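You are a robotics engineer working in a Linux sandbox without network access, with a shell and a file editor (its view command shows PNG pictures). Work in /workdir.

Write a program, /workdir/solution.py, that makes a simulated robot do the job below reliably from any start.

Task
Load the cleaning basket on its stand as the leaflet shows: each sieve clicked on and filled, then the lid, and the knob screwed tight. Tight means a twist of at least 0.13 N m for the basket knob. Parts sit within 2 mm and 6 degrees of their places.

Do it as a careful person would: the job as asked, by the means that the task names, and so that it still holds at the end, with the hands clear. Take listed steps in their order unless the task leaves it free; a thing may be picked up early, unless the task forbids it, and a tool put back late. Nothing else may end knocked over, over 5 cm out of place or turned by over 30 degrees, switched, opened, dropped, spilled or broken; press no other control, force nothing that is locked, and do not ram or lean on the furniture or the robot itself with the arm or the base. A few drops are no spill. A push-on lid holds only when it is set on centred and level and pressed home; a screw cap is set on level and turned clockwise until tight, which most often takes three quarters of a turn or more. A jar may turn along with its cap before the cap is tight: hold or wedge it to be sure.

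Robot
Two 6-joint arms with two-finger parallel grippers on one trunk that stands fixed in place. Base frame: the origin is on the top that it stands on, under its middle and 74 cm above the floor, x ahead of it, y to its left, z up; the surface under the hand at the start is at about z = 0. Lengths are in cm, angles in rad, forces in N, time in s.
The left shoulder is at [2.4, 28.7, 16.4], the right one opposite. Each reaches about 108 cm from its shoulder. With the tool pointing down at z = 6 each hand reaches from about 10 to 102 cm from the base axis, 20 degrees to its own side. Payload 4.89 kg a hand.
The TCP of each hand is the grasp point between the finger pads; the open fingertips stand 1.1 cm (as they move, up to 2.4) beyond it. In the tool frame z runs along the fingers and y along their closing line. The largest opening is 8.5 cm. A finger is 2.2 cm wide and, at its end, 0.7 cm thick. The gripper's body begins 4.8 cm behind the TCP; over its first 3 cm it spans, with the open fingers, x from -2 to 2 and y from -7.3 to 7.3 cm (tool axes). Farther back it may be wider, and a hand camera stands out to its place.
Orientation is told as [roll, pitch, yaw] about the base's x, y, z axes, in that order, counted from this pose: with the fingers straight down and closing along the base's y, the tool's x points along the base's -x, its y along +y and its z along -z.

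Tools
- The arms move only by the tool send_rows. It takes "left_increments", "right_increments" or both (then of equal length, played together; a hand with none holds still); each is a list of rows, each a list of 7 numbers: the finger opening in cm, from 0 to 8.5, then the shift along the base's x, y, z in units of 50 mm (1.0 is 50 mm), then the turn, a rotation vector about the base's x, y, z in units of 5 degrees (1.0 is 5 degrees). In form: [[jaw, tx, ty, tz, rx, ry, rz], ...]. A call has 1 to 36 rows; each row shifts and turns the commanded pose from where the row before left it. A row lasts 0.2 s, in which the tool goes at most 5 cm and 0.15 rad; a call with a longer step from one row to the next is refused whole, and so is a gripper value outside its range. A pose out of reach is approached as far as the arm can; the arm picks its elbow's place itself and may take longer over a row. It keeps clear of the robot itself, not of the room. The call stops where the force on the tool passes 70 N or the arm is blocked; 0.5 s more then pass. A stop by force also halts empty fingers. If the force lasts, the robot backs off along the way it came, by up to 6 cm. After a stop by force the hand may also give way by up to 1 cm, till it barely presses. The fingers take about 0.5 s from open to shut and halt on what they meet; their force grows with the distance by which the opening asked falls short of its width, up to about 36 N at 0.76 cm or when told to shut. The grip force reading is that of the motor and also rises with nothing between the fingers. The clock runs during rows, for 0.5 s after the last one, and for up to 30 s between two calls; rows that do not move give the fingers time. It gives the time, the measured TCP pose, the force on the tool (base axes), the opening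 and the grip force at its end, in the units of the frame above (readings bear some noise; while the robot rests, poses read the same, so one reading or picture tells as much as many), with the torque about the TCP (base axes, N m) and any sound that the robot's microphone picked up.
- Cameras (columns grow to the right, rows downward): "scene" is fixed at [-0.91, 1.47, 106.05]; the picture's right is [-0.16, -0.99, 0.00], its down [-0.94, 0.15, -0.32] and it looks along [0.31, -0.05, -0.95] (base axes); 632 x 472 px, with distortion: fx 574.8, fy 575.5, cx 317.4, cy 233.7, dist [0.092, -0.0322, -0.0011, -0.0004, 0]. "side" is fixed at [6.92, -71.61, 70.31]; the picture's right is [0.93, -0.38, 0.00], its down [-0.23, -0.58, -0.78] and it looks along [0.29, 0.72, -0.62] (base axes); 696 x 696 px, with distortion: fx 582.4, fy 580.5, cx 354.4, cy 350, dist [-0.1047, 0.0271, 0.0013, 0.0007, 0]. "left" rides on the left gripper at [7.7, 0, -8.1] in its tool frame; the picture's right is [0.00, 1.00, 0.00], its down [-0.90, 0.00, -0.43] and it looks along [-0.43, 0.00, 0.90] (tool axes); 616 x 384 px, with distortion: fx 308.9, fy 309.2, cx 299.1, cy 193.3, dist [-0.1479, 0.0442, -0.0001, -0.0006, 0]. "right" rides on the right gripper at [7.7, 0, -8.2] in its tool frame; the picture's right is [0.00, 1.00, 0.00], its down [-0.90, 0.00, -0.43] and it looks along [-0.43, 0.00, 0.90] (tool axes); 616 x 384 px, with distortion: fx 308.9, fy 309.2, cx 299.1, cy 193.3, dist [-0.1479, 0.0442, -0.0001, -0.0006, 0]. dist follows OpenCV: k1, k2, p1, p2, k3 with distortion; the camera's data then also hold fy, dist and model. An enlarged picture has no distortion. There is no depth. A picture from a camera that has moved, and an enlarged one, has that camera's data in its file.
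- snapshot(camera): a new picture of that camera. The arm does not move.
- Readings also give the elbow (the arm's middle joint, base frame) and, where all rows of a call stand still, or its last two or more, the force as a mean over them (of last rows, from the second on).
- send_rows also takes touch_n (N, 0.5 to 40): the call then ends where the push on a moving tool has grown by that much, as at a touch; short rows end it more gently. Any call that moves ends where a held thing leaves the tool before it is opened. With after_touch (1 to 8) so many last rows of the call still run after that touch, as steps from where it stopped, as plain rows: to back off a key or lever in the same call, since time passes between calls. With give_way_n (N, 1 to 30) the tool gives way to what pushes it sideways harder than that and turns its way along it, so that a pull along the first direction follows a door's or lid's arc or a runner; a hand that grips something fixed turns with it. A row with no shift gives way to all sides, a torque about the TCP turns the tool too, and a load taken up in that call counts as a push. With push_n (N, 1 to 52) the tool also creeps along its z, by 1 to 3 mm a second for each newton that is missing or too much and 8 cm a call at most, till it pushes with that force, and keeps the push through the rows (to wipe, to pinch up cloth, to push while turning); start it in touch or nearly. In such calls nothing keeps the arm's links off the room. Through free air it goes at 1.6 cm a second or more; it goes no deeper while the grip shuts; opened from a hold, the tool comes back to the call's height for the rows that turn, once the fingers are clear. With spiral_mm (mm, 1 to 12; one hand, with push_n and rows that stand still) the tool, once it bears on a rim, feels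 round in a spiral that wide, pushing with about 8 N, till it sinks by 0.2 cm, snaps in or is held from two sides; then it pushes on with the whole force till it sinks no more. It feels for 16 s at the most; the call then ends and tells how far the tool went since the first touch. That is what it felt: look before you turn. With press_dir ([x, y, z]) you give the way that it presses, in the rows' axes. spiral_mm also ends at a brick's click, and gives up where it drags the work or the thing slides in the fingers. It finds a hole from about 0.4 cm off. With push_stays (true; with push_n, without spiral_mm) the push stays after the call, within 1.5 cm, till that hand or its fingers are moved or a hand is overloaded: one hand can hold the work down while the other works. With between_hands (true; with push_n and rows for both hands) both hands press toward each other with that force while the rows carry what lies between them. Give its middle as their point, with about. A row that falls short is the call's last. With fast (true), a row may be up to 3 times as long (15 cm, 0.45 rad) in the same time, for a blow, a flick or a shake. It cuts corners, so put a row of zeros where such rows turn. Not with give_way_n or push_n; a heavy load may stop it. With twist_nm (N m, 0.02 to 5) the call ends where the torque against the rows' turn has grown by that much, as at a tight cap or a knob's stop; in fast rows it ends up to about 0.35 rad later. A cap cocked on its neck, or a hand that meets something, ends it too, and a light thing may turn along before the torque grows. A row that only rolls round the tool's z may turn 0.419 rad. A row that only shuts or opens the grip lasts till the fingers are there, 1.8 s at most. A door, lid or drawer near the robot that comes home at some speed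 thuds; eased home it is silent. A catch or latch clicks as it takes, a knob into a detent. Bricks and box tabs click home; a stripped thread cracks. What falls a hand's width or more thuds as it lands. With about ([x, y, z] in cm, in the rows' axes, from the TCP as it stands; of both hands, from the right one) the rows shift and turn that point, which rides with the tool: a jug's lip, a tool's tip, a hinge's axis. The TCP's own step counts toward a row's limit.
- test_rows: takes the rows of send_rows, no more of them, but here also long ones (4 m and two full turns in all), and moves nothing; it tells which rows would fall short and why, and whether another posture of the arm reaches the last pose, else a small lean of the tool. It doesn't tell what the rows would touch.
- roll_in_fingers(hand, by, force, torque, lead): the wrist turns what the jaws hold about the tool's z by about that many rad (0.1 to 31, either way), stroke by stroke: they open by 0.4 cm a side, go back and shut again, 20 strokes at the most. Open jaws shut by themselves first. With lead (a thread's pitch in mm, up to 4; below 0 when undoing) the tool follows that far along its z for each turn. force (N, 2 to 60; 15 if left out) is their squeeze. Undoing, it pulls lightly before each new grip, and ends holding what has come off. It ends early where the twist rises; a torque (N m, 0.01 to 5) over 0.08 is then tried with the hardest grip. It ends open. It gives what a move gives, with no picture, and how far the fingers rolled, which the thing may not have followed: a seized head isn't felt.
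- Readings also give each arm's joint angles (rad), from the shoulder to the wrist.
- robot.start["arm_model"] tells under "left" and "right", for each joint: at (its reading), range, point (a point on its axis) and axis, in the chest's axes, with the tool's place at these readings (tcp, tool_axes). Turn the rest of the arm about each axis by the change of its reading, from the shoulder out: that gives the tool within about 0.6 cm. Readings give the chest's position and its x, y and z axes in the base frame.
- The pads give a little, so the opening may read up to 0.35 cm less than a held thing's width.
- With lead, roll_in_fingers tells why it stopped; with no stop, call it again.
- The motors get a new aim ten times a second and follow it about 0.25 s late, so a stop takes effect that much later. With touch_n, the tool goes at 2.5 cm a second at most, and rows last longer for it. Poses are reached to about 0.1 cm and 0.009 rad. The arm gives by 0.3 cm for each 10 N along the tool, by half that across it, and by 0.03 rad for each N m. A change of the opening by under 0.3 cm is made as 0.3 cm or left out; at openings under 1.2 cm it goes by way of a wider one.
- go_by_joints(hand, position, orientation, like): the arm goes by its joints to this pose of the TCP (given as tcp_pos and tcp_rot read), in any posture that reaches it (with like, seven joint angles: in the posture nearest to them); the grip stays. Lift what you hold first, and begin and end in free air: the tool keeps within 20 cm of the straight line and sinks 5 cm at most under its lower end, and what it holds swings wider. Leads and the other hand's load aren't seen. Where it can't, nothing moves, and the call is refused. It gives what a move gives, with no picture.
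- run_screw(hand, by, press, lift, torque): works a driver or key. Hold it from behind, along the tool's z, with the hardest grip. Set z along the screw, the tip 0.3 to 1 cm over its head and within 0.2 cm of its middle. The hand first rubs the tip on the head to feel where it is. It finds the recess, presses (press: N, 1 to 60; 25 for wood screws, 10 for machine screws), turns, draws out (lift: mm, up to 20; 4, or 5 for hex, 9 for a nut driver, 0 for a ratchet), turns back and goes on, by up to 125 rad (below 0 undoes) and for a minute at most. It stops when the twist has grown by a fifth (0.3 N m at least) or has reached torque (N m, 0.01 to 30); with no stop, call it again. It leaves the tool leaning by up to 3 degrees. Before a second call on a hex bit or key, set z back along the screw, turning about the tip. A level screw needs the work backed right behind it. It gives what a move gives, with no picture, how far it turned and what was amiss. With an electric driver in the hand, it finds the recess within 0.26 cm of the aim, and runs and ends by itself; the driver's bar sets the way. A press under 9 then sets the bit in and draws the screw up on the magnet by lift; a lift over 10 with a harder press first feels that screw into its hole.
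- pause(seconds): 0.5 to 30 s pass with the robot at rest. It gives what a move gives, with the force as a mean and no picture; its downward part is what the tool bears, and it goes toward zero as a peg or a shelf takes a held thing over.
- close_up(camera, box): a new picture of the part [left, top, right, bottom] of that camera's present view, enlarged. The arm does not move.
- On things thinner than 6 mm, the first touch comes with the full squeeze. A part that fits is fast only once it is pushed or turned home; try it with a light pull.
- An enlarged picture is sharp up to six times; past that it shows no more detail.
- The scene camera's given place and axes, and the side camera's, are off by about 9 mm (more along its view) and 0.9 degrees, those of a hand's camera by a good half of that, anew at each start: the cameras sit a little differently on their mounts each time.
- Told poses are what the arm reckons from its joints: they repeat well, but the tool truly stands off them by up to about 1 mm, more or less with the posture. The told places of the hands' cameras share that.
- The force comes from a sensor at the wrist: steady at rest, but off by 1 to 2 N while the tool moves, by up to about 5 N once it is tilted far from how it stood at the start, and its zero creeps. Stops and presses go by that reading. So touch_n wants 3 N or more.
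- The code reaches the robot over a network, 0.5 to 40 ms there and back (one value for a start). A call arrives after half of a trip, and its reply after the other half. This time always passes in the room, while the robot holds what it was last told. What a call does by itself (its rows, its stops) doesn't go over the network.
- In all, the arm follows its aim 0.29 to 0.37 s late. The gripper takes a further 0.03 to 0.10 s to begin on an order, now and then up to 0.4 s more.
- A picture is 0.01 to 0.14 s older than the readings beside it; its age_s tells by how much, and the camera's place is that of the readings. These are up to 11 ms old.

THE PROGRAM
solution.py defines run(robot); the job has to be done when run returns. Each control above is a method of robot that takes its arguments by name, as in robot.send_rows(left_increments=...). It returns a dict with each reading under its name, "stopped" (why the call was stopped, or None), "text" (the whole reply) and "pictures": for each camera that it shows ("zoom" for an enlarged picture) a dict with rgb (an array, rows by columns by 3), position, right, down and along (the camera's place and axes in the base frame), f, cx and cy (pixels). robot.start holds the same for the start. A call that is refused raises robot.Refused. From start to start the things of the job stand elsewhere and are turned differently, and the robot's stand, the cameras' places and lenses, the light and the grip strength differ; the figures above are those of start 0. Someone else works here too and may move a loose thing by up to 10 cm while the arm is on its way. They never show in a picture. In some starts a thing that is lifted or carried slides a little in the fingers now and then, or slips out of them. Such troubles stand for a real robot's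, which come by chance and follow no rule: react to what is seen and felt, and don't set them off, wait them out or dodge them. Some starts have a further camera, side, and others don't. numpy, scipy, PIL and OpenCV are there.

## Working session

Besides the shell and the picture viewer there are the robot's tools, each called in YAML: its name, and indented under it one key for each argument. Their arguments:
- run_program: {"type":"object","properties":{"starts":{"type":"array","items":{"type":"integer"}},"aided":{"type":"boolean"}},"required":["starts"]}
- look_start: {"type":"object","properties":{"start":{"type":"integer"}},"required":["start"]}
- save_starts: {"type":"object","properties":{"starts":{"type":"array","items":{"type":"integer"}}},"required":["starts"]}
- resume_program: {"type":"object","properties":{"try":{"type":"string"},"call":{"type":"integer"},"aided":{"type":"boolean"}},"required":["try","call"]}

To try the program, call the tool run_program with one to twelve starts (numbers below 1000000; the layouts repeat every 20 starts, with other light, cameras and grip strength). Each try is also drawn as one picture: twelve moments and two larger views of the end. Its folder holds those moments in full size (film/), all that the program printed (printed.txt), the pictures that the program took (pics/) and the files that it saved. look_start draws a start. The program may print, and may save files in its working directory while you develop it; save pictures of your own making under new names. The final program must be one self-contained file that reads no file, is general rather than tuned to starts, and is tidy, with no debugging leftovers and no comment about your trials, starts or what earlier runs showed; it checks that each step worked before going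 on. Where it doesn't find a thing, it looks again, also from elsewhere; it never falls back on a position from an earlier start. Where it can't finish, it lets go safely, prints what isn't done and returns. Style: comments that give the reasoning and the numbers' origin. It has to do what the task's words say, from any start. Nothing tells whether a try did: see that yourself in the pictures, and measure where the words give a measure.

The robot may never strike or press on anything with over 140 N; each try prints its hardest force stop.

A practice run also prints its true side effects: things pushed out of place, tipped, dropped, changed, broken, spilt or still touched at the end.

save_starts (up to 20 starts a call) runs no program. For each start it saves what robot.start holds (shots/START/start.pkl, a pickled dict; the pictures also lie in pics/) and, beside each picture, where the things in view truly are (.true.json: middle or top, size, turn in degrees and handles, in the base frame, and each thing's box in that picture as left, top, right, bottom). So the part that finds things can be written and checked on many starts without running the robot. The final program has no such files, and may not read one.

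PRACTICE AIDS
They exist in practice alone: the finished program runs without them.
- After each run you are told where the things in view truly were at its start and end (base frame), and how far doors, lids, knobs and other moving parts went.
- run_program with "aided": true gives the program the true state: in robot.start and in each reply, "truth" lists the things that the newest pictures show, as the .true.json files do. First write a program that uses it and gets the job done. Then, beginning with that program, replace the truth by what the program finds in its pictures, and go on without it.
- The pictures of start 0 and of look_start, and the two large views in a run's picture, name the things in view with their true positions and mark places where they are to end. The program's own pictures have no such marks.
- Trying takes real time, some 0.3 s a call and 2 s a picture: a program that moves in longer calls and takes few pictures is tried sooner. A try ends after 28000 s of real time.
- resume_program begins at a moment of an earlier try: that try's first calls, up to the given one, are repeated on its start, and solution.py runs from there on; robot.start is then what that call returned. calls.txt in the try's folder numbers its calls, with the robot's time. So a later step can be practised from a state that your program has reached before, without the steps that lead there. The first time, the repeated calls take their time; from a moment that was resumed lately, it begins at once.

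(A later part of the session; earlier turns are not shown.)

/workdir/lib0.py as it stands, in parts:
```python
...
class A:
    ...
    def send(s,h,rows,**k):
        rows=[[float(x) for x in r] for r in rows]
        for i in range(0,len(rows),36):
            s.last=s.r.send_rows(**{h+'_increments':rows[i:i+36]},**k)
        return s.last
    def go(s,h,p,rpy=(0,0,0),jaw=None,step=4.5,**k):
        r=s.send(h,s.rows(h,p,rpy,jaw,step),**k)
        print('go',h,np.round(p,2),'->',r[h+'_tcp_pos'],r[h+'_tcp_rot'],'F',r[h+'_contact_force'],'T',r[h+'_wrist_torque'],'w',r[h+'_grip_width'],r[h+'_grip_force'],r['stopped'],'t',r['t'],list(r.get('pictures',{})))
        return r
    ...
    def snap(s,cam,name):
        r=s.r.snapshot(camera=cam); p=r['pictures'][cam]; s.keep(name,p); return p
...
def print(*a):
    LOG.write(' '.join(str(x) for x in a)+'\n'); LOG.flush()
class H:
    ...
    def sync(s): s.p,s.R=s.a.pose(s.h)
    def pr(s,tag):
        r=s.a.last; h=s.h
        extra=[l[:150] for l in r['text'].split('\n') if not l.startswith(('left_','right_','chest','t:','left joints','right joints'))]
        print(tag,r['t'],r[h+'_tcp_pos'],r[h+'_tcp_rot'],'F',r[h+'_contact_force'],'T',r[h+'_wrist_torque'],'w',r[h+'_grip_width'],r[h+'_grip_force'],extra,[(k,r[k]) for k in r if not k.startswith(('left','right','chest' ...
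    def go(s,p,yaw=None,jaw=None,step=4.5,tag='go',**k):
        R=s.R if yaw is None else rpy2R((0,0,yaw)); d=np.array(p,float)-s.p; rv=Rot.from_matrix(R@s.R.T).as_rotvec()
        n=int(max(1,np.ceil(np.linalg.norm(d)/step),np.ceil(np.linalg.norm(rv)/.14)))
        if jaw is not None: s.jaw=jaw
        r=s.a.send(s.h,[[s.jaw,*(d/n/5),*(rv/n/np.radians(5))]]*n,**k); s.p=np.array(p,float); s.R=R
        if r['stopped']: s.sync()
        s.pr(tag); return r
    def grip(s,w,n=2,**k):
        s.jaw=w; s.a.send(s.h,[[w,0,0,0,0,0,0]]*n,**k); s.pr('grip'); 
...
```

```bash
cd /workdir; d=$(ls -d runs/*|tail -1); grep -v '^go.*\[\] \[\]\|^fine\|^box\|position\|^found\|^left_\|^right_\|^chest' $d/log.txt | sed 's/\[\] \[\]//; s/(left hand): the force.*got//; s/(right hand): the force.*got//; s/\] \[[-0-9., ]*\] F/] F/' | cut -c1-200; tail -3 $d/calls.txt
```

```text
grip 6.8 [28.21, 14.28, 3.97] F [0.1, 0.1, 1.2] T [-0.05, 0.01, -0.02] w 1.68 33.0 
set 13.1 [30.53, -0.04, 6.64] F [-0.8, 1.1, 0.3] T [-0.06, 0.01, 0.01] w 1.68 33.1 ["stopped in row 11 (left hand): the force on the tool changed by as much as was asked; the commanded pose now lies o
grip 14.4 [30.53, -0.04, 6.63] F [0.2, 0.6, 1.1] T [-0.1, 0.02, 0.01] w 2.35 0.0 
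grip 16.8 [30.6, -0.04, 7.85] F [-0.6, 0.6, 0.0] T [-0.09, -0.09, -0.02] w 1.28 0.0 
shoulder 22.1 [30.53, -0.04, 7.1] F [-0.1, 0.2, 2.0] T [-0.04, -0.06, 0.0] w 1.28 0.1 ["stopped in row 5 (left hand): the force on the tool changed by as much as was asked; the commanded pose now lies
press 23.0 [30.54, 0.01, 7.09] F [-0.4, 0.6, 3.9] T [-0.03, -0.04, 0.0] w 1.28 0.3 
press 23.9 [30.54, -0.01, 7.08] F [-1.1, 0.6, 6.4] T [-0.03, -0.06, 0.0] w 1.28 0.0 
press 24.8 [30.55, -0.01, 7.07] F [-1.0, 1.4, 8.9] T [-0.04, 0.03, 0.0] w 1.28 0.0 
press 25.7 [30.56, -0.03, 7.07] F [-1.3, 2.0, 11.9] T [0.0, 0.04, 0.01] w 1.28 0.3 
press 26.6 [30.57, -0.04, 7.06] F [-2.3, 2.6, 14.5] T [-0.04, 0.06, -0.01] w 1.33 0.4 
press 27.5 [30.57, -0.04, 7.06] F [-2.7, 2.4, 14.5] T [0.0, 0.04, 0.01] w 1.33 0.2 
press 28.4 [30.57, -0.05, 7.05] F [-3.2, 3.3, 17.1] T [-0.02, 0.03, 0.0] w 1.33 1.5 
press 29.4 [30.57, -0.04, 7.05] F [-3.5, 3.2, 19.7] T [0.03, 0.08, 0.0] w 1.33 1.6 
press 30.3 [30.57, -0.05, 7.01] F [-4.1, 1.2, 22.3] T [-0.01, 0.11, 0.0] w 1.33 1.0 
press 31.2 [30.55, -0.03, 6.92] F [-4.1, 3.9, 22.6] T [0.06, 0.18, 0.0] w 1.36 2.5 ['heard: snap'] [('heard', 'snap')]
press 32.8 [30.58, -0.02, 6.94] F [-3.8, 1.8, 24.6] T [0.07, 0.08, 0.0] w 0.99 8.1 
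press 33.7 [30.59, -0.02, 6.94] F [-4.9, 5.1, 27.1] T [0.08, 0.13, 0.01] w 0.99 8.7 
press 34.6 [30.59, -0.02, 6.94] F [-5.5, 5.4, 30.1] T [0.16, 0.14, 0.01] w 0.99 8.2 
press 35.5 [30.59, -0.02, 6.94] F [-6.1, 6.4, 32.2] T [0.12, 0.14, 0.01] w 0.99 8.5 
grip 39.2 [30.55, -0.08, 7.82] F [0.4, -0.4, 0.5] T [0.05, 0.05, -0.01] w 2.55 0.0 
grip 41.4 [30.54, -0.04, 6.19] F [0.0, 0.8, 0.9] T [-0.05, 0.03, -0.04] w 1.68 32.4 
pull 43.3 [30.54, -0.04, 6.19] F [0.7, -0.2, -2.7] T [-0.06, -0.03, -0.03] w 1.68 32.7 
pull 44.2 [30.54, -0.04, 6.19] F [1.0, -0.4, -5.8] T [-0.07, 0.0, -0.02] w 1.68 32.7 
turn 46.0 [30.54, -0.04, 6.19] F [-0.7, 0.1, 1.2] T [-0.04, -0.07, 0.24] w 1.68 32.9 
turn 46.9 [30.54, -0.04, 6.19] F [0.9, 0.1, 0.8] T [-0.04, 0.12, 0.22] w 1.68 32.6 
turn 47.9 [30.54, -0.04, 6.2] F [0.3, 0.6, 1.6] T [-0.08, 0.0, -0.14] w 1.68 33.1 
grip 50.1 [30.54, -0.04, 6.19] F [-0.3, -0.3, 0.5] T [0.04, -0.04, -0.01] w 2.55 0.1 
grip 62.7 [30.68, -16.01, 3.96] F [-0.1, 1.1, 1.1] T [-0.15, 0.0, 0.0] w 3.92 32.4 
set 73.4 [33.58, -0.04, 4.9] F [-0.2, 0.9, 0.9] T [-0.14, -0.03, 0.02] w 3.92 33.1 ["stopped in row 18 (right hand): the force on the tool changed by as much as was asked; the commanded pose now lies 
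grip 74.7 [33.58, -0.04, 4.89] F [-0.1, 0.9, 0.8] T [-0.13, 0.0, 0.01] w 4.32 0.0 
grip 83.6 [29.94, -22.17, 3.98] F [-0.2, 1.1, 0.5] T [-0.14, -0.01, 0.02] w 3.92 32.2 
set 93.8 [28.96, 2.63, 5.52] F [2.0, 1.1, -0.2] T [-0.09, 0.09, 0.0] w 3.92 33.0 ["stopped in row 12 (right hand): the force on the tool changed by as much as was asked; the commanded pose now lies on
grip 95.1 [28.91, 2.62, 5.58] F [0.9, 0.6, 0.4] T [-0.08, 0.15, 0.01] w 4.32 0.0 
grip 105.2 [29.24, -28.29, 3.96] F [-0.1, 1.4, 1.1] T [-0.19, -0.02, 0.01] w 3.92 32.6 
set 114.7 [28.97, -2.69, 4.86] F [-0.4, 0.8, 1.9] T [-0.11, -0.05, 0.02] w 3.92 32.7 ["stopped in row 18 (right hand): the force on the tool changed by as much as was asked; the commanded pose now lie
grip 116.4 [28.97, -2.69, 4.86] F [-0.4, 1.0, 1.4] T [-0.13, -0.03, 0.02] w 4.32 0.1 
grip 128.6 [30.36, 35.08, 3.94] F [0.2, -0.4, 0.5] T [0.08, 0.03, 0.02] w 1.68 32.9 
set 139.2 [30.56, -0.06, 8.6] F [-0.5, 0.1, 0.5] T [0.02, 0.01, 0.01] w 1.68 33.2 ["stopped in row 15 (left hand): the force on the tool changed by as much as was asked; the commanded pose now lies on
grip 140.6 [30.56, -0.06, 8.6] F [0.0, -0.3, 0.8] T [0.03, 0.01, 0.0] w 2.35 0.1 
grip 143.0 [30.53, -0.01, 10.15] F [-0.1, 0.1, 0.2] T [-0.02, 0.0, -0.02] w 1.25 0.2 
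shoulder 145.5 [30.57, -0.01, 9.41] F [0.2, 0.4, 1.8] T [-0.04, 0.01, 0.0] w 1.25 0.1 ["stopped in row 6 (left hand): the force on the tool changed by as much as was asked; the commanded pose now lies
grip 148.2 [30.6, -0.05, 9.23] F [-6.7, 7.5, 35.1] T [0.12, 0.12, 0.0] w 0.99 7.5 ['heard: snap'] [('heard', 'snap')]
p_force: 0.1
left joints allow a turn about the tool's z of: [3.84, -2.094]
heard: snap
grip 160.5 [36.21, -16.67, 3.89] F [0.4, 0.5, 1.4] T [-0.05, 0.05, 0.01] w 3.48 32.9 
set 168.8 [33.57, -0.04, 7.13] F [1.0, 0.2, 1.6] T [-0.04, 0.14, 0.01] w 3.48 32.6 ["stopped in row 19 (right hand): the force on the tool changed by as much as was asked; the commanded pose now lies 
grip 170.1 [33.57, -0.04, 7.13] F [0.6, 0.3, 0.5] T [-0.05, 0.09, 0.0] w 3.77 0.1 
grip 179.3 [35.46, -22.8, 3.94] F [0.1, 1.3, 0.0] T [-0.17, 0.03, 0.02] w 3.48 32.6 
set 191.0 [28.89, 2.66, 7.15] F [0.6, 1.1, 0.8] T [-0.13, 0.08, 0.0] w 3.48 32.8 ["stopped in row 19 (right hand): the force on the tool changed by as much as was asked; the commanded pose now lies on
grip 192.3 [28.89, 2.66, 7.14] F [0.6, 1.0, 0.4] T [-0.14, 0.1, 0.01] w 3.77 0.1 
grip 199.1 [34.83, -29.0, 3.91] F [0.9, 1.1, 0.8] T [-0.15, 0.1, 0.01] w 3.48 32.5 
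set 207.2 [28.94, -2.69, 7.58] F [0.3, 1.4, 0.2] T [-0.11, 0.09, 0.02] w 3.48 32.9 ["stopped in row 14 (right hand): the force on the tool changed by as much as was asked; the commanded pose now lies 
grip 208.5 [28.95, -2.7, 7.64] F [0.7, 0.3, 0.7] T [-0.04, 0.12, 0.03] w 3.77 0.2 
grip 220.5 [43.91, 20.35, 3.94] F [-0.6, -0.1, 1.2] T [0.01, -0.07, -0.01] w 1.68 32.5 
set 230.5 [30.54, -0.09, 11.17] F [-1.0, -0.1, -0.1] T [0.04, -0.01, 0.0] w 1.68 32.7 ["stopped in row 11 (left hand): the force on the tool changed by as much as was asked; the commanded pose now lie
grip 231.8 [30.53, -0.1, 11.26] F [-0.1, 0.3, 1.1] T [-0.06, -0.02, 0.0] w 2.41 0.0 
grip 234.3 [30.54, 0.03, 12.35] F [0.0, -0.2, 0.0] T [0.01, 0.0, -0.01] w 1.28 0.0 
shoulder 239.6 [30.61, -0.02, 11.7] F [-0.4, 0.1, 1.3] T [-0.01, -0.03, -0.01] w 1.28 0.0 ["stopped in row 6 (left hand): the force on the tool changed by as much as was asked; the commanded pose now 
grip 242.3 [30.65, -0.09, 11.56] F [-3.2, 5.2, 34.7] T [0.22, 0.17, -0.02] w 0.87 4.2 ['heard: snap'] [('heard', 'snap')]
_force: 0.0
left joints allow a turn about the tool's z of: [4.712, -1.222]
heard: snap
grip 256.7 [41.78, -17.32, 4.01] F [1.3, 0.2, 1.1] T [-0.03, 0.19, 0.0] w 3.07 33.0 
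set 267.3 [33.57, -0.04, 9.8] F [1.3, 1.0, 1.5] T [-0.11, 0.18, 0.01] w 3.07 32.7 ["stopped in row 16 (right hand): the force on the tool changed by as much as was asked; the commanded pose now lies o
grip 268.6 [33.56, -0.04, 9.8] F [0.9, 0.9, 0.7] T [-0.1, 0.12, 0.01] w 3.51 0.0 
grip 277.8 [41.15, -23.56, 3.91] F [1.0, 0.5, 1.3] T [-0.07, 0.12, 0.0] w 3.07 32.8 
set 286.8 [28.96, 2.64, 9.83] F [1.5, 0.3, 1.5] T [-0.05, 0.22, 0.02] w 3.07 33.1 ["stopped in row 15 (right hand): the force on the tool changed by as much as was asked; the commanded pose now lies o
grip 288.1 [28.96, 2.64, 9.83] F [1.2, 0.5, 0.7] T [-0.06, 0.18, 0.02] w 3.51 0.0 
grip 297.7 [40.24, -29.62, 4.0] F [1.1, 0.6, 3.1] T [-0.1, 0.19, 0.02] w 3.07 33.1 
set 308.6 [28.95, -2.72, 9.82] F [1.5, 0.5, 1.8] T [-0.03, 0.22, 0.03] w 3.07 32.9 ["stopped in row 15 (right hand): the force on the tool changed by as much as was asked; the commanded pose now lies 
grip 309.9 [28.95, -2.72, 9.81] F [1.2, 0.3, 1.2] T [-0.04, 0.17, 0.02] w 3.51 0.0 
grip 321.1 [43.27, 6.45, 2.83] F [0.0, 0.0, 0.7] T [-0.04, 0.03, -0.02] w 2.2 32.7 
set 334.0 [30.51, -0.04, 11.96] F [0.5, 0.0, 1.4] T [-0.02, 0.07, -0.01] w 2.2 32.5 ["stopped in row 29 (left hand): the force on the tool changed by as much as was asked; the commanded pose now lies 
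grip 335.3 [30.51, -0.04, 11.96] F [0.6, 0.0, 0.8] T [-0.03, 0.1, -0.01] w 2.96 0.0 
grip 347.1 [7.36, -17.5, 3.38] F [1.7, 1.4, 0.7] T [-0.16, 0.22, 0.01] w 2.67 32.6 
set 355.6 [30.5, -0.02, 14.2] F [0.9, 0.4, 0.4] T [-0.11, 0.17, 0.02] w 2.67 32.6 ["stopped in row 8 (right hand): the force on the tool changed by as much as was asked; the commanded pose now lies on
291 353.4 s send_rows
292 355.6 s send_rows
293 355.6 s snapshot
```

```bash
cd /workdir; cat lib0.py > solution.py; cat >> solution.py <<'E'
def run(robot):
    a=A(robot); R=H(a,'right'); v=np.array; Z=v([0,0,1.]); R.jaw=0; h='right'
    R.grip(0,3,push_n=5)
    print([l for l in a.last['text'].split('\n') if 'allow' in l])
    for s in range(8):
        for i in range(6 if s==0 else 12):
            r=a.send(h,[[0,0,0,0,0,0,-0.2/np.radians(5)]]*2,push_n=4,twist_nm=0.12); R.pr('turn')
            if r['stopped']: break
        if r['stopped']: break
        R.grip(3.4); a.send(h,[[3.4,0,0,0.01,0,0,0.4/np.radians(5)]]*12); R.pr('back'); R.grip(0)
    a.last=robot.pause(seconds=0.5); R.pr('pause')
    for i in range(8):
        a.send(h,[[0,0,0,0,0,0,-0.01/np.radians(5)]]+[[0,0,0,0,0,0,0]]*2); R.pr('creep')
        if a.last['right_wrist_torque'][2]>0.2: break
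    R.grip(3.6); R.sync(); R.go(R.p+8*Z); a.snap('right','end')
E
```

```text
(no output)
```

resume_program:
  try: "008_start4"
  call: 293
  aided: true

```text
start 4: the program ran to its end; ended at 520 s after 127 calls; force stops 0; side effects: none; picture: runs/009_start4/film.png
truly, at the start (base frame, cm): empty steel case middle [30.7, -16.0, 2.0], turned -117.0 degrees; empty steel case middle [29.9, -22.2, 2.0], turned -92.0 degrees; empty steel case middle [29.2, -28.3, 2.0], turned -67.0 degrees; gold bezel middle [36.2, -16.7, 1.8], turned -117.0 degrees; gold bezel middle [35.5, -22.8, 1.8], turned -92.0 degrees; gold bezel middle [34.8, -29.0, 1.8], turned -67.0 degrees; copper case cover middle [41.8, -17.3, 1.8], turned -117.0 degrees; copper case cover middle [41.1, -23.5, 1.8], turned -92.0 degrees; copper case cover middle [40.3, -29.6, 1.8], turned -67.0 degrees; gauze lid middle [43.3, 6.5, 0.6], turned -175.0 degrees; red rimmed sieve middle [28.2, 14.3, 1.6], turned 158.0 degrees; yellow rimmed sieve middle [30.4, 35.1, 1.6], turned -96.0 degrees; blue rimmed sieve middle [43.9, 20.4, 2.2], turned 90.0 degrees; basket knob middle [7.4, -17.5, 0.9], turned 53.0 degrees; basket leaflet middle [63.4, -1.9, 13.3], turned -90.0 degrees; winding key middle [38.9, -41.2, 2.3], turned -90.0 degrees
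truly, at the end (base frame, cm): gold bezel middle [28.9, -2.7, 5.0], turned -7.0 degrees; copper case cover middle [33.5, 0.0, 7.4], turned -117.0 degrees; copper case cover middle [28.9, 2.7, 7.4], turned -153.0 degrees; copper case cover middle [29.0, -2.6, 7.4], turned -7.0 degrees; gauze lid middle [30.5, 0.0, 9.7], turned -174.0 degrees; red rimmed sieve middle [30.5, 0.0, 3.8], turned 149.0 degrees; yellow rimmed sieve middle [30.5, 0.0, 6.1], turned -91.0 degrees; blue rimmed sieve middle [30.5, 0.0, 9.0], turned 151.0 degrees; basket knob middle [30.5, 0.0, 11.3], turned 93.0 degrees; case parts board middle [35.5, -22.8, 0.9], turned -97.0 degrees; basket leaflet middle [63.4, -1.9, 13.3], turned -90.0 degrees
```

```bash
cd /workdir; d=$(ls -d runs/*|tail -1); echo $d; cat $d/log.txt | sed 's/\[\] \[\]//' | cut -c1-220
```

```text
runs/009_start4
grip 356.9 [30.5, -0.02, 14.2] [-0.002, 0.002, 0.0] F [-0.2, -0.3, 5.2] T [-0.14, 0.15, 0.01] w 2.67 32.7 
["right joints allow a turn about the tool's z of: [2.269, -3.665]"]
turn 358.0 [30.5, -0.02, 14.19] [-0.002, 0.0, -0.4] F [0.5, -0.2, 2.9] T [-0.06, 0.17, 0.03] w 2.67 32.9 
turn 359.1 [30.5, -0.03, 14.18] [-0.002, 0.0, -0.796] F [0.7, 0.8, 3.1] T [-0.22, 0.18, 0.03] w 2.67 32.1 
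turn 360.3 [30.5, -0.03, 14.18] [-0.002, 0.0, -1.195] F [1.4, 0.0, 2.7] T [-0.1, 0.3, 0.05] w 2.67 33.1 
turn 361.4 [30.5, -0.03, 14.17] [-0.002, -0.002, -1.597] F [0.4, 0.1, 2.7] T [-0.13, 0.13, 0.04] w 2.67 33.0 
turn 362.5 [30.49, -0.03, 14.16] [-0.002, -0.002, -1.997] F [0.2, -1.0, 5.3] T [-0.06, 0.2, 0.04] w 2.67 32.6 
turn 363.6 [30.51, -0.05, 14.16] [-0.003, 0.0, -2.3] F [-1.4, 4.0, 3.2] T [-0.2, 0.25, 0.04] w 2.67 33.0 ['right hand out of reach, approached as far as the arm can: row 2 (row 2: joint 6 at its end (1 is at the shoulder
grip 366.1 [30.49, -0.04, 14.16] [-0.002, 0.0, -2.302] F [1.8, 0.9, 0.7] T [-0.14, 0.25, 0.01] w 3.36 0.1 
back 369.2 [30.47, -0.06, 14.63] [0.002, -0.001, 2.487] F [1.6, 0.2, 0.3] T [-0.02, 0.22, -0.01] w 3.36 0.0 
grip 370.5 [30.49, 0.03, 14.82] [0.002, -0.001, 2.489] F [0.1, 0.7, 6.9] T [-0.17, 0.24, -0.01] w 0.0 22.6 
turn 371.6 [30.5, -0.01, 14.83] [0.0, -0.001, 2.096] F [1.0, 0.8, 3.7] T [-0.11, 0.18, 0.03] w 0.0 22.4 
turn 372.7 [30.53, 0.01, 14.82] [-0.002, 0.0, 1.691] F [1.7, 1.1, 3.0] T [-0.18, 0.23, 0.02] w 0.0 23.0 
turn 373.8 [30.54, 0.01, 14.82] [-0.005, 0.0, 1.293] F [3.3, 1.1, 2.8] T [-0.19, 0.21, 0.01] w 0.0 23.2 
turn 374.9 [30.58, -0.01, 14.82] [-0.007, 0.0, 0.899] F [1.6, 0.4, 2.5] T [-0.14, 0.26, 0.02] w 0.0 22.9 
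turn 376.0 [30.55, 0.0, 14.82] [-0.005, 0.0, 0.497] F [0.6, 0.1, 2.9] T [-0.08, 0.16, 0.02] w 0.0 23.1 
turn 377.2 [30.57, -0.02, 14.81] [0.0, 0.0, 0.092] F [1.5, 0.5, 3.3] T [-0.17, 0.16, 0.01] w 0.0 22.4 
turn 378.4 [30.54, -0.01, 14.8] [0.0, 0.0, -0.304] F [0.4, -0.8, 5.4] T [-0.06, 0.18, 0.03] w 0.0 22.6 
turn 379.5 [30.55, -0.02, 14.79] [0.0, -0.002, -0.707] F [0.9, -0.3, 5.7] T [-0.17, 0.24, 0.02] w 0.0 23.3 
turn 380.7 [30.56, -0.03, 14.79] [0.0, -0.002, -1.107] F [0.6, 0.9, 3.2] T [-0.19, 0.16, 0.01] w 0.0 22.9 
turn 381.8 [30.5, 0.0, 14.79] [0.002, -0.002, -1.503] F [1.5, 0.9, 2.7] T [-0.18, 0.04, 0.01] w 0.0 23.2 
turn 382.9 [30.51, 0.0, 14.78] [0.002, -0.002, -1.909] F [0.0, -0.2, 5.8] T [-0.1, 0.16, 0.02] w 0.0 22.5 
turn 384.0 [30.56, -0.07, 14.79] [-0.009, 0.002, -2.295] F [1.3, 2.6, 3.7] T [-0.15, 0.14, 0.01] w 0.0 22.5 
grip 385.5 [30.59, -0.08, 14.63] [-0.007, 0.002, -2.302] F [0.7, 1.2, -0.1] T [-0.17, 0.11, 0.01] w 3.39 0.1 
back 388.6 [30.47, 0.0, 15.23] [-0.005, 0.002, 2.492] F [1.1, 0.8, 0.0] T [-0.1, 0.16, -0.02] w 3.39 0.1 
grip 389.9 [30.46, 0.0, 15.22] [-0.005, 0.002, 2.494] F [1.3, 0.8, -0.1] T [-0.1, 0.19, -0.01] w 0.0 26.5 
turn 391.0 [30.48, 0.01, 14.95] [-0.005, 0.002, 2.093] F [1.2, 1.1, 0.8] T [-0.14, 0.19, 0.0] w 0.0 26.8 
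turn 392.1 [30.48, 0.02, 14.8] [-0.005, 0.004, 1.693] F [0.4, 0.6, 0.8] T [-0.12, 0.1, 0.0] w 0.0 22.7 
turn 393.3 [30.49, 0.03, 14.78] [-0.005, 0.002, 1.291] F [0.2, -0.3, 5.5] T [-0.1, 0.16, 0.04] w 0.0 22.7 
turn 394.4 [30.51, 0.03, 14.77] [-0.007, 0.0, 0.894] F [0.5, 0.3, 5.4] T [-0.16, 0.19, 0.02] w 0.0 22.7 
turn 395.5 [30.53, 0.01, 14.77] [-0.002, -0.005, 0.494] F [0.7, -0.8, 5.8] T [-0.15, 0.17, 0.03] w 0.0 22.9 
turn 396.6 [30.52, -0.0, 14.76] [0.0, -0.002, 0.091] F [1.2, 0.4, 3.1] T [-0.16, 0.18, 0.01] w 0.0 23.0 
turn 397.7 [30.53, -0.0, 14.76] [0.0, -0.002, -0.307] F [1.0, 0.2, 3.2] T [-0.13, 0.17, 0.04] w 0.0 22.9 
turn 398.8 [30.54, -0.0, 14.74] [0.0, -0.002, -0.706] F [0.6, -0.5, 5.3] T [-0.12, 0.15, 0.03] w 0.0 22.6 
turn 399.9 [30.49, -0.0, 14.74] [0.002, -0.003, -1.105] F [1.4, -0.3, 5.3] T [-0.1, 0.28, 0.03] w 0.0 22.9 
turn 401.1 [30.5, 0.01, 14.73] [0.002, -0.003, -1.505] F [0.5, -0.1, 4.7] T [-0.15, 0.16, 0.02] w 0.0 23.0 
turn 402.2 [30.51, 0.01, 14.73] [0.003, -0.002, -1.911] F [0.6, 0.0, 5.6] T [-0.19, 0.19, 0.01] w 0.0 23.0 
turn 403.3 [30.57, -0.04, 14.73] [-0.007, 0.004, -2.302] F [-0.2, 1.9, 5.5] T [-0.08, 0.27, 0.01] w 0.0 22.6 
grip 405.0 [30.57, -0.04, 14.73] [-0.007, 0.002, -2.302] F [1.0, 0.9, 0.1] T [-0.11, 0.16, 0.01] w 3.39 0.1 
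back 408.1 [30.47, -0.01, 15.14] [-0.002, -0.002, 2.489] F [1.7, 0.6, -0.3] T [-0.08, 0.24, 0.0] w 3.39 0.0 
grip 409.4 [30.47, -0.01, 15.14] [-0.002, -0.002, 2.491] F [1.4, 0.4, -0.1] T [-0.03, 0.21, 0.0] w 0.0 26.3 
turn 410.6 [30.45, 0.0, 14.85] [-0.002, -0.002, 2.093] F [1.0, 1.1, 0.0] T [-0.15, 0.15, 0.02] w 0.0 26.4 
turn 411.7 [30.52, -0.0, 14.71] [-0.005, -0.002, 1.691] F [1.3, 0.0, 4.6] T [-0.1, 0.11, 0.02] w 0.0 23.1 
turn 412.9 [30.54, 0.01, 14.72] [-0.004, -0.002, 1.286] F [1.6, 0.6, 2.8] T [-0.12, -0.03, 0.01] w 0.0 22.9 
turn 414.0 [30.56, -0.01, 14.71] [-0.005, -0.002, 0.89] F [2.0, 0.5, 3.2] T [-0.11, 0.31, 0.03] w 0.0 23.0 
turn 415.1 [30.54, -0.01, 14.71] [-0.005, 0.0, 0.487] F [1.2, 0.6, 3.0] T [-0.13, 0.19, 0.02] w 0.0 22.8 
turn 416.2 [30.51, -0.03, 14.7] [-0.007, -0.004, 0.09] F [1.3, 0.3, 3.1] T [-0.13, 0.01, 0.02] w 0.0 23.1 
turn 417.3 [30.5, -0.06, 14.71] [-0.003, -0.003, -0.309] F [0.3, 0.2, 2.9] T [-0.14, 0.12, 0.02] w 0.0 23.4 
turn 418.4 [30.52, -0.01, 14.69] [-0.005, -0.004, -0.709] F [0.9, 0.6, 3.1] T [-0.21, 0.2, 0.02] w 0.0 22.7 
turn 419.6 [30.51, -0.02, 14.69] [-0.004, -0.004, -1.109] F [0.5, 0.1, 3.1] T [-0.08, 0.15, 0.03] w 0.0 23.5 
turn 420.7 [30.52, -0.02, 14.68] [-0.002, -0.004, -1.51] F [0.4, 0.2, 5.3] T [-0.16, 0.14, 0.02] w 0.0 22.9 
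turn 421.8 [30.51, -0.01, 14.68] [-0.002, -0.002, -1.91] F [1.2, 1.1, 3.9] T [-0.18, 0.19, 0.02] w 0.0 23.3 
turn 422.9 [30.56, -0.06, 14.67] [-0.003, -0.002, -2.302] F [-0.1, 2.0, 3.2] T [-0.09, 0.21, -0.01] w 0.0 23.4 
grip 424.4 [30.55, -0.16, 14.58] [-0.003, -0.002, -2.302] F [1.2, 1.3, 0.8] T [-0.17, 0.18, 0.0] w 3.39 0.1 
back 427.5 [30.52, -0.02, 15.17] [0.002, -0.002, 2.487] F [0.7, 0.2, 0.2] T [-0.02, 0.09, 0.0] w 3.39 0.0 
grip 428.8 [30.52, -0.02, 15.16] [0.002, -0.002, 2.489] F [0.6, 0.1, 0.3] T [-0.01, 0.09, 0.0] w 0.0 26.5 
turn 429.9 [30.47, -0.03, 14.87] [0.002, -0.002, 2.091] F [0.7, 0.6, 0.3] T [-0.08, 0.1, 0.02] w 0.0 26.0 
turn 431.0 [30.52, -0.01, 14.68] [0.0, -0.002, 1.693] F [2.0, 1.1, 2.6] T [-0.13, 0.15, 0.04] w 0.0 23.2 
turn 432.1 [30.53, -0.01, 14.67] [-0.002, -0.002, 1.291] F [1.2, 1.5, 3.5] T [-0.25, 0.14, 0.03] w 0.0 23.0 
turn 433.2 [30.55, -0.03, 14.67] [-0.004, -0.002, 0.895] F [1.6, 0.5, 3.7] T [-0.11, 0.18, 0.03] w 0.0 22.8 
turn 434.3 [30.56, -0.05, 14.66] [-0.003, -0.002, 0.496] F [1.2, 1.2, 3.4] T [-0.21, 0.17, 0.04] w 0.0 22.9 
turn 435.5 [30.54, -0.03, 14.66] [-0.009, -0.002, 0.094] F [1.1, -0.7, 3.0] T [-0.17, 0.23, 0.03] w 0.0 23.0 
turn 436.6 [30.53, -0.06, 14.67] [-0.002, -0.002, -0.311] F [1.1, 0.4, 2.9] T [-0.1, 0.22, 0.01] w 0.0 22.9 
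turn 437.7 [30.53, -0.03, 14.67] [-0.005, -0.003, -0.704] F [0.5, 0.1, 2.7] T [-0.07, 0.16, 0.02] w 0.0 22.8 
turn 438.8 [30.52, -0.04, 14.66] [-0.002, 0.0, -1.106] F [0.9, 0.0, 3.8] T [-0.04, 0.15, 0.02] w 0.0 23.1 
turn 439.9 [30.51, -0.04, 14.66] [-0.002, 0.0, -1.508] F [0.8, 0.6, 3.4] T [-0.08, 0.11, 0.02] w 0.0 23.0 
turn 441.1 [30.5, -0.04, 14.65] [0.0, 0.0, -1.906] F [1.7, 0.7, 3.6] T [-0.11, 0.23, 0.03] w 0.0 22.8 
turn 442.2 [30.55, -0.04, 14.65] [-0.002, -0.002, -2.297] F [-0.7, 1.0, 3.7] T [-0.16, 0.12, 0.01] w 0.0 22.9 
grip 443.7 [30.6, -0.13, 14.5] [-0.003, 0.0, -2.302] F [0.7, 1.1, 0.5] T [-0.16, 0.1, 0.01] w 3.39 0.0 
back 446.8 [30.49, -0.04, 15.07] [0.002, -0.002, 2.492] F [0.9, 1.0, -0.1] T [-0.13, 0.12, -0.01] w 3.39 0.0 
grip 448.1 [30.49, -0.04, 15.07] [0.002, -0.002, 2.492] F [0.8, 0.9, -0.2] T [-0.12, 0.12, -0.02] w 0.0 26.1 
turn 449.2 [30.5, -0.05, 14.78] [0.001, -0.002, 2.093] F [1.2, 0.7, 0.4] T [-0.08, 0.18, 0.02] w 0.0 26.7 
turn 450.4 [30.48, -0.02, 14.63] [-0.001, -0.002, 1.693] F [0.8, 0.9, 1.9] T [-0.12, 0.07, 0.02] w 0.0 22.9 
turn 451.5 [30.5, -0.01, 14.62] [-0.002, -0.002, 1.293] F [0.4, 0.6, 3.6] T [-0.12, 0.04, 0.01] w 0.0 23.1 
turn 452.6 [30.53, -0.02, 14.62] [-0.002, -0.002, 0.89] F [1.6, 0.4, 3.3] T [-0.11, 0.22, 0.03] w 0.0 23.1 
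turn 453.7 [30.49, -0.03, 14.62] [-0.005, -0.002, 0.496] F [1.6, 0.3, 2.7] T [-0.11, 0.04, 0.01] w 0.0 23.1 
turn 454.8 [30.5, -0.06, 14.61] [-0.005, -0.002, 0.094] F [1.1, 0.2, 2.8] T [-0.13, 0.22, 0.02] w 0.0 23.4 
turn 455.9 [30.51, -0.05, 14.61] [-0.002, -0.002, -0.307] F [-0.5, 0.8, 3.6] T [-0.15, -0.01, 0.01] w 0.0 22.7 
turn 457.0 [30.52, -0.02, 14.6] [-0.003, -0.004, -0.705] F [-0.1, -1.9, 4.5] T [-0.12, 0.15, 0.02] w 0.0 22.6 
turn 458.1 [30.51, -0.03, 14.6] [-0.003, -0.003, -1.105] F [0.0, 0.9, 3.5] T [-0.16, 0.1, 0.02] w 0.0 22.8 
turn 459.2 [30.5, -0.03, 14.59] [-0.004, -0.003, -1.508] F [0.4, 0.3, 3.1] T [-0.06, 0.14, 0.02] w 0.0 22.4 
turn 460.4 [30.48, -0.02, 14.59] [-0.004, -0.002, -1.908] F [1.4, 0.6, 3.5] T [-0.08, 0.24, 0.03] w 0.0 23.0 
turn 461.5 [30.53, -0.06, 14.58] [-0.005, -0.002, -2.302] F [0.6, 2.6, 2.9] T [-0.11, 0.24, 0.01] w 0.0 23.2 
grip 462.9 [30.62, -0.08, 14.47] [-0.005, -0.002, -2.302] F [0.8, 0.9, 0.3] T [-0.12, 0.14, 0.02] w 3.39 0.1 
back 466.1 [30.48, 0.01, 15.05] [0.0, -0.002, 2.487] F [1.0, 1.0, -0.5] T [-0.14, 0.15, -0.01] w 3.39 0.1 
grip 467.4 [30.48, 0.01, 15.05] [0.0, -0.002, 2.487] F [1.2, 1.1, -0.6] T [-0.15, 0.18, 0.01] w 0.0 26.2 
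turn 468.5 [30.47, -0.0, 14.76] [0.0, -0.002, 2.091] F [1.2, 0.4, 0.3] T [-0.04, 0.17, 0.02] w 0.0 26.5 
turn 469.6 [30.53, 0.01, 14.6] [-0.002, -0.002, 1.689] F [1.4, 0.7, 3.2] T [-0.15, 0.08, 0.05] w 0.0 22.6 
turn 470.7 [30.54, 0.02, 14.6] [-0.007, -0.002, 1.293] F [2.0, 0.6, 2.3] T [-0.17, 0.08, 0.03] w 0.0 23.4 
turn 471.8 [30.51, 0.02, 14.59] [-0.003, -0.001, 0.893] F [2.2, 0.5, 3.0] T [-0.16, 0.09, 0.01] w 0.0 23.2 
turn 472.9 [30.52, 0.01, 14.58] [-0.003, -0.002, 0.491] F [0.5, 0.1, 5.2] T [-0.13, 0.12, 0.04] w 0.0 23.1 
turn 474.0 [30.54, -0.0, 14.57] [-0.005, -0.002, 0.092] F [0.7, -0.5, 5.0] T [-0.05, 0.17, 0.04] w 0.0 22.9 
turn 475.1 [30.54, -0.03, 14.57] [-0.005, -0.004, -0.307] F [0.6, 0.2, 4.8] T [-0.18, 0.18, 0.04] w 0.0 22.8 
turn 476.3 [30.51, -0.04, 14.57] [-0.002, -0.002, -0.709] F [0.8, 0.2, 3.6] T [-0.11, 0.11, 0.02] w 0.0 22.8 
turn 477.4 [30.5, -0.03, 14.56] [-0.002, -0.002, -1.109] F [1.0, 0.4, 2.8] T [-0.11, 0.17, 0.01] w 0.0 23.4 
turn 478.5 [30.49, -0.03, 14.56] [0.0, -0.002, -1.508] F [1.6, 0.6, 3.1] T [-0.12, 0.24, 0.03] w 0.0 23.0 
turn 479.6 [30.49, -0.02, 14.55] [0.0, 0.0, -1.908] F [0.7, 0.1, 2.8] T [-0.06, 0.09, 0.01] w 0.0 23.4 
turn 480.8 [30.55, -0.08, 14.55] [-0.009, -0.003, -2.304] F [-0.7, 1.2, 3.1] T [-0.14, 0.19, 0.02] w 0.0 22.8 
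grip 482.3 [30.58, -0.15, 14.37] [-0.007, -0.003, -2.305] F [1.3, 0.8, -0.1] T [-0.1, 0.19, 0.01] w 3.39 0.0 
back 485.4 [30.46, -0.04, 14.98] [0.003, 0.0, 2.485] F [1.2, 0.7, -0.4] T [-0.09, 0.18, 0.0] w 3.39 0.1 
grip 486.7 [30.46, -0.04, 14.98] [0.003, 0.0, 2.494] F [1.1, 0.3, -0.6] T [-0.04, 0.15, 0.01] w 0.0 26.3 
turn 487.8 [30.48, -0.04, 14.7] [0.003, 0.0, 2.094] F [0.9, 0.6, 0.3] T [-0.07, 0.13, 0.01] w 0.0 26.5 
turn 488.9 [30.49, -0.03, 14.51] [0.002, 0.0, 1.686] F [0.8, 0.5, 3.2] T [-0.13, 0.13, 0.03] w 0.0 22.9 
turn 490.0 [30.52, -0.02, 14.5] [0.0, 0.0, 1.286] F [1.2, 0.2, 5.3] T [-0.2, 0.26, 0.02] w 0.0 22.7 
turn 491.2 [30.56, -0.01, 14.53] [-0.002, -0.002, 0.889] F [0.2, 0.0, 3.0] T [-0.07, 0.04, 0.02] w 0.0 23.1 
turn 492.3 [30.52, -0.02, 14.53] [-0.004, -0.004, 0.489] F [2.0, -0.4, 2.8] T [-0.07, 0.13, 0.03] w 0.0 23.0 
turn 493.4 [30.54, -0.03, 14.52] [-0.005, -0.002, 0.089] F [0.2, -0.1, 2.8] T [-0.06, 0.07, 0.04] w 0.0 23.0 
turn 494.5 [30.54, -0.06, 14.52] [-0.005, -0.002, -0.311] F [0.3, 0.7, 2.8] T [-0.19, 0.13, 0.03] w 0.0 23.1 
turn 495.6 [30.54, -0.06, 14.51] [-0.002, -0.002, -0.712] F [0.8, 1.3, 2.4] T [-0.27, 0.16, 0.02] w 0.0 22.7 
turn 496.7 [30.54, -0.05, 14.5] [-0.002, -0.002, -1.112] F [-0.2, -0.8, 5.2] T [-0.04, 0.1, 0.03] w 0.0 22.9 
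turn 497.8 [30.53, -0.06, 14.49] [-0.001, -0.002, -1.512] F [0.5, -0.3, 5.6] T [-0.12, 0.21, 0.04] w 0.0 23.2 
turn 498.9 [30.52, -0.06, 14.49] [-0.002, -0.002, -1.909] F [0.3, -0.5, 5.1] T [-0.12, 0.18, 0.03] w 0.0 23.1 
turn 500.2 [30.56, -0.05, 14.49] [-0.004, -0.001, -2.302] F [0.6, 2.6, 2.2] T [-0.11, 0.12, 0.01] w 0.0 22.7 
grip 501.6 [30.57, -0.06, 14.37] [-0.004, 0.0, -2.304] F [0.5, 1.3, 0.2] T [-0.18, 0.08, 0.02] w 3.39 0.0 
back 504.7 [30.49, -0.02, 14.89] [0.0, -0.002, 2.487] F [1.1, 1.5, 0.5] T [-0.21, 0.18, 0.01] w 3.39 0.0 
grip 506.1 [30.49, -0.02, 14.89] [0.0, -0.002, 2.487] F [1.0, 1.5, 0.7] T [-0.22, 0.16, 0.01] w 0.0 26.7 
pause 507.1 [30.49, -0.02, 14.89] [0.0, -0.002, 2.487] F [1.4, 1.6, 0.7] T [-0.23, 0.23, 0.0] w 0.0 26.4 
creep 508.4 [30.49, -0.02, 14.88] [0.0, -0.001, 2.478] F [1.1, 1.3, 0.2] T [-0.19, 0.18, 0.01] w 0.0 25.8 
creep 509.7 [30.49, -0.02, 14.88] [0.0, -0.002, 2.47] F [0.7, 0.4, 0.8] T [-0.05, 0.12, -0.01] w 0.0 26.1 
creep 511.0 [30.49, -0.02, 14.88] [0.0, -0.002, 2.461] F [0.4, 0.4, -0.3] T [-0.06, 0.08, 0.0] w 0.0 26.0 
creep 512.3 [30.49, -0.01, 14.93] [0.0, -0.002, 2.452] F [0.6, 0.9, -0.6] T [-0.12, 0.09, -0.01] w 0.0 26.4 
creep 513.6 [30.49, -0.01, 14.92] [0.0, -0.002, 2.443] F [1.0, 0.8, -0.3] T [-0.1, 0.15, 0.0] w 0.0 26.4 
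creep 514.9 [30.49, -0.01, 14.92] [0.0, -0.002, 2.435] F [0.9, 0.6, -0.5] T [-0.07, 0.14, -0.01] w 0.0 26.3 
creep 516.2 [30.49, -0.01, 14.91] [0.0, -0.002, 2.421] F [0.6, 0.5, -0.1] T [-0.07, 0.09, 0.0] w 0.0 26.3 
creep 517.5 [30.48, -0.01, 14.91] [0.0, -0.002, 2.412] F [1.2, 1.0, 0.4] T [-0.14, 0.18, 0.01] w 0.0 27.0 
grip 518.9 [30.48, -0.01, 14.9] [0.0, -0.002, 2.412] F [1.3, 0.9, 0.2] T [-0.13, 0.2, 0.01] w 3.6 0.0 
go 520.0 [30.53, -0.0, 22.99] [-0.002, -0.002, 2.412] F [0.9, 1.1, -0.2] T [-0.15, 0.15, 0.0] w 3.6 0.0 
```

```bash
cd /workdir; cat lib0.py > solution.py; cat >> solution.py <<'E'
def run(robot):
    a=A(robot); R=H(a,'right'); v=np.array; Z=v([0,0,1.]); R.jaw=0; h='right'; U=1/np.radians(5)
    t0=time.time()
    n=5
    for s in range(9):
        r=a.send(h,[[0,0,0,0,0,0,-0.4*U]]*n,push_n=3,twist_nm=0.1); R.pr('turn')
        if r['stopped']: break
        n=13
        z=a.last['right_tcp_pos'][2]
        a.send(h,[[3.5,0,0,0,0,0,0]]+[[3.5,0,0,0,0,0,0.4*U]]*n+[[0,0,0,0,0,0,0]]); R.pr('back')
    a.last=robot.pause(seconds=0.5); R.pr('pause')
    for i in range(14):
        a.send(h,[[0,0,0,0,0,0,-0.02*U]]+[[0,0,0,0,0,0,0]]*2); R.pr('creep')
        if a.last['right_wrist_torque'][2]>0.21: break
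    R.grip(3.6); R.sync(); R.go(R.p+8*Z); a.snap('right','end')
    print(time.time()-t0)
E
```

```text
(no output)
```

resume_program:
  try: "008_start4"
  call: 293
  aided: true

```text
start 4: the program ran to its end; ended at 438 s after 33 calls; force stops 0; side effects: none; picture: runs/010_start4/film.png
truly, at the start (base frame, cm): empty steel case middle [30.7, -16.0, 2.0], turned -117.0 degrees; empty steel case middle [29.9, -22.2, 2.0], turned -92.0 degrees; empty steel case middle [29.2, -28.3, 2.0], turned -67.0 degrees; gold bezel middle [36.2, -16.7, 1.8], turned -117.0 degrees; gold bezel middle [35.5, -22.8, 1.8], turned -92.0 degrees; gold bezel middle [34.8, -29.0, 1.8], turned -67.0 degrees; copper case cover middle [41.8, -17.3, 1.8], turned -117.0 degrees; copper case cover middle [41.1, -23.5, 1.8], turned -92.0 degrees; copper case cover middle [40.3, -29.6, 1.8], turned -67.0 degrees; gauze lid middle [43.3, 6.5, 0.6], turned -175.0 degrees; red rimmed sieve middle [28.2, 14.3, 1.6], turned 158.0 degrees; yellow rimmed sieve middle [30.4, 35.1, 1.6], turned -96.0 degrees; blue rimmed sieve middle [43.9, 20.4, 2.2], turned 90.0 degrees; basket knob middle [7.4, -17.5, 0.9], turned 53.0 degrees; basket leaflet middle [63.4, -1.9, 13.3], turned -90.0 degrees; winding key middle [38.9, -41.2, 2.3], turned -90.0 degrees
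truly, at the end (base frame, cm): gold bezel middle [29.0, 2.7, 5.0], turned -153.0 degrees; gold bezel middle [28.8, -2.7, 5.0], turned -8.0 degrees; copper case cover middle [33.6, -0.1, 7.4], turned -120.0 degrees; copper case cover middle [29.0, 2.8, 7.4], turned -155.0 degrees; copper case cover middle [28.9, -2.6, 7.4], turned -9.0 degrees; gauze lid middle [30.5, 0.0, 9.7], turned -177.0 degrees; red rimmed sieve middle [30.5, 0.0, 3.8], turned 148.0 degrees; yellow rimmed sieve middle [30.5, 0.0, 6.1], turned -92.0 degrees; blue rimmed sieve middle [30.5, 0.0, 9.0], turned 148.0 degrees; basket knob middle [30.5, 0.0, 11.0], turned 36.0 degrees; case parts board middle [35.5, -22.8, 0.9], turned -97.0 degrees; basket leaflet middle [63.4, -1.9, 13.3], turned -90.0 degrees
```

```bash
cd /workdir; d=$(ls -d runs/*|tail -1); echo $d; cat $d/log.txt | sed 's/\[\] \[\]//' | cut -c1-200
```

```text
runs/010_start4
turn 357.6 [30.49, -0.03, 14.17] [-0.001, 0.0, -1.999] F [1.2, 0.1, 0.4] T [-0.02, 0.17, 0.04] w 2.67 33.0 
back 362.5 [30.49, -0.03, 14.17] [-0.002, 0.0, -3.082] F [1.4, -0.1, 0.6] T [-0.15, 0.17, 0.02] w 2.67 33.2 
turn 366.2 [30.49, -0.04, 14.08] [-0.003, -0.002, -2.005] F [1.2, -0.3, 3.0] T [-0.07, 0.2, 0.04] w 2.67 33.1 
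back 370.7 [30.48, -0.03, 14.03] [0.0, -0.004, -3.081] F [1.2, 0.5, 0.8] T [-0.17, 0.18, 0.01] w 2.67 32.7 
turn 374.4 [30.5, -0.03, 13.94] [-0.002, 0.0, -2.002] F [0.6, 0.0, 2.9] T [-0.08, 0.18, 0.04] w 2.67 32.5 
back 378.9 [30.48, -0.03, 13.9] [-0.002, -0.002, -3.079] F [0.6, -0.2, 0.3] T [-0.05, 0.1, 0.01] w 2.67 32.4 
turn 382.6 [30.5, -0.04, 13.8] [-0.004, -0.002, -2.002] F [0.9, 0.4, 3.4] T [-0.19, 0.21, 0.02] w 2.67 33.2 
back 387.1 [30.49, -0.03, 13.77] [0.0, -0.004, -3.079] F [1.6, 0.6, 1.0] T [-0.11, 0.24, -0.01] w 2.67 33.3 
turn 391.4 [30.47, -0.04, 13.69] [0.0, 0.0, -2.004] F [1.1, 0.4, 3.9] T [-0.12, 0.17, 0.03] w 2.67 32.4 
back 395.9 [30.45, -0.02, 13.65] [-0.002, -0.001, -3.081] F [0.8, 0.5, 0.7] T [-0.11, 0.11, 0.01] w 2.67 32.9 
turn 399.6 [30.47, -0.05, 13.57] [-0.004, -0.004, -2.0] F [0.8, -2.5, 3.6] T [-0.22, 0.29, 0.02] w 2.67 32.7 
back 404.5 [30.46, -0.02, 13.54] [0.002, 0.0, -3.082] F [2.3, -1.1, 0.7] T [-0.14, 0.25, 0.03] w 2.67 32.7 
turn 408.2 [30.48, -0.03, 13.45] [0.0, -0.002, -2.002] F [1.1, -0.1, 2.3] T [-0.07, 0.2, 0.03] w 2.67 32.6 
back 412.8 [30.46, -0.02, 13.4] [-0.002, -0.002, -3.082] F [0.9, 0.1, 0.8] T [-0.07, 0.11, 0.02] w 2.67 33.0 
turn 416.3 [30.5, -0.04, 13.31] [-0.005, -0.002, -1.54] F [1.8, 1.8, 0.7] T [-0.19, 0.23, -0.04] w 2.61 32.6 ['stopped in row 13 (right hand): the torque grew by the amount asked; the commanded pose i
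pause 417.3 [30.5, -0.04, 13.31] [-0.005, -0.002, -1.451] F [0.7, 0.8, 0.3] T [-0.07, 0.09, -0.02] w 2.61 33.0 
creep 418.6 [30.5, -0.04, 13.31] [-0.005, -0.002, -1.464] F [0.2, 0.8, 0.3] T [-0.11, 0.01, 0.08] w 2.61 32.8 
creep 419.9 [30.5, -0.04, 13.31] [-0.005, -0.001, -1.486] F [0.3, 0.7, 0.6] T [-0.1, 0.04, 0.07] w 2.61 32.6 
creep 421.3 [30.5, -0.04, 13.31] [-0.005, -0.002, -1.506] F [1.1, 1.2, 0.6] T [-0.17, 0.13, 0.08] w 2.61 32.8 
creep 422.6 [30.5, -0.04, 13.31] [-0.005, -0.001, -1.525] F [1.1, 1.1, 0.7] T [-0.16, 0.15, 0.09] w 2.61 32.6 
creep 423.9 [30.5, -0.04, 13.31] [-0.005, -0.002, -1.544] F [1.3, 1.3, 0.7] T [-0.18, 0.17, 0.08] w 2.61 33.3 
creep 425.2 [30.5, -0.04, 13.31] [-0.004, -0.002, -1.569] F [0.9, 1.8, 1.0] T [-0.25, 0.11, 0.09] w 2.61 32.6 
creep 426.5 [30.5, -0.04, 13.31] [-0.004, -0.002, -1.584] F [0.6, 1.6, 0.8] T [-0.23, 0.08, 0.11] w 2.61 32.9 
creep 427.8 [30.5, -0.04, 13.31] [-0.004, -0.001, -1.609] F [1.2, 1.0, 0.8] T [-0.14, 0.15, 0.1] w 2.61 33.0 
creep 429.1 [30.5, -0.04, 13.31] [-0.003, -0.002, -1.623] F [1.2, 1.2, 0.0] T [-0.19, 0.14, 0.12] w 2.61 32.8 
creep 430.4 [30.5, -0.04, 13.31] [-0.003, -0.002, -1.646] F [1.1, 0.7, 0.6] T [-0.11, 0.15, 0.13] w 2.61 32.9 
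creep 431.8 [30.5, -0.04, 13.31] [-0.003, -0.002, -1.665] F [0.6, 0.4, 0.8] T [-0.07, 0.07, 0.13] w 2.61 32.7 
creep 433.1 [30.5, -0.04, 13.31] [-0.003, -0.002, -1.69] F [1.5, 0.5, 0.7] T [-0.08, 0.2, 0.13] w 2.61 32.9 
creep 434.4 [30.5, -0.04, 13.31] [-0.004, -0.002, -1.703] F [1.6, 0.3, 0.7] T [-0.04, 0.21, 0.13] w 2.61 32.7 
creep 435.7 [30.5, -0.04, 13.31] [-0.004, -0.002, -1.727] F [1.5, -0.1, 0.5] T [0.01, 0.19, 0.13] w 2.61 32.9 
grip 437.0 [30.5, -0.04, 13.31] [-0.004, -0.002, -1.727] F [1.4, 0.1, 0.7] T [-0.01, 0.21, 0.0] w 3.65 0.1 
go 438.1 [30.49, -0.04, 21.29] [-0.004, -0.002, -1.727] F [0.9, 0.7, -0.1] T [-0.09, 0.13, 0.0] w 3.65 0.0 
271.1149673461914
```

```bash
cd /workdir; cat lib0.py > solution.py; cat >> solution.py <<'E'
def run(robot):
    a=A(robot); R=H(a,'right'); v=np.array; Z=v([0,0,1.]); R.jaw=0; h='right'; U=1/np.radians(5)
    t0=time.time()
    def tr():
        r=robot.snapshot(camera='side'); print('    ',[(t['name'][:8],t['yaw'],t['centre'][2]) for t in r['truth'] if 'sieve' in t['name'] or 'lid' in t['name'] or 'knob' in t['name']])
    n=5; lead=0.095/2/np.pi*0.4/5
    for s in range(8):
        r=a.send(h,[[0,0,0,-lead,0,0,-0.4*U]]*(n if s<7 else 7),twist_nm=0.1); R.pr('turn')
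        if r['stopped'] or s==7: break
        n=13
        a.send(h,[[3.3,0,0,0,0,0,0]]+[[3.3,0,0,0,0,0,0.4*U]]*n+[[0,0,0,0,0,0,0]])
    tr()
    for i in range(22):
        a.send(h,[[0,0,0,0,0,0,-0.1*U]]+[[0,0,0,0,0,0,0]]*2); r=a.last; print('creep',r['right_tcp_rot'][2],r['right_wrist_torque'][2],r['right_grip_width'],r['right_contact_force'][2],r.get('heard'))
        if r['right_wrist_torque'][2]>0.1 and i%2: tr()
        if r.get('heard'): break
    tr()
    print(time.time()-t0)
    R.grip(3.6); R.sync(); R.go(R.p+8*Z)
E
```

```text
(no output)
```

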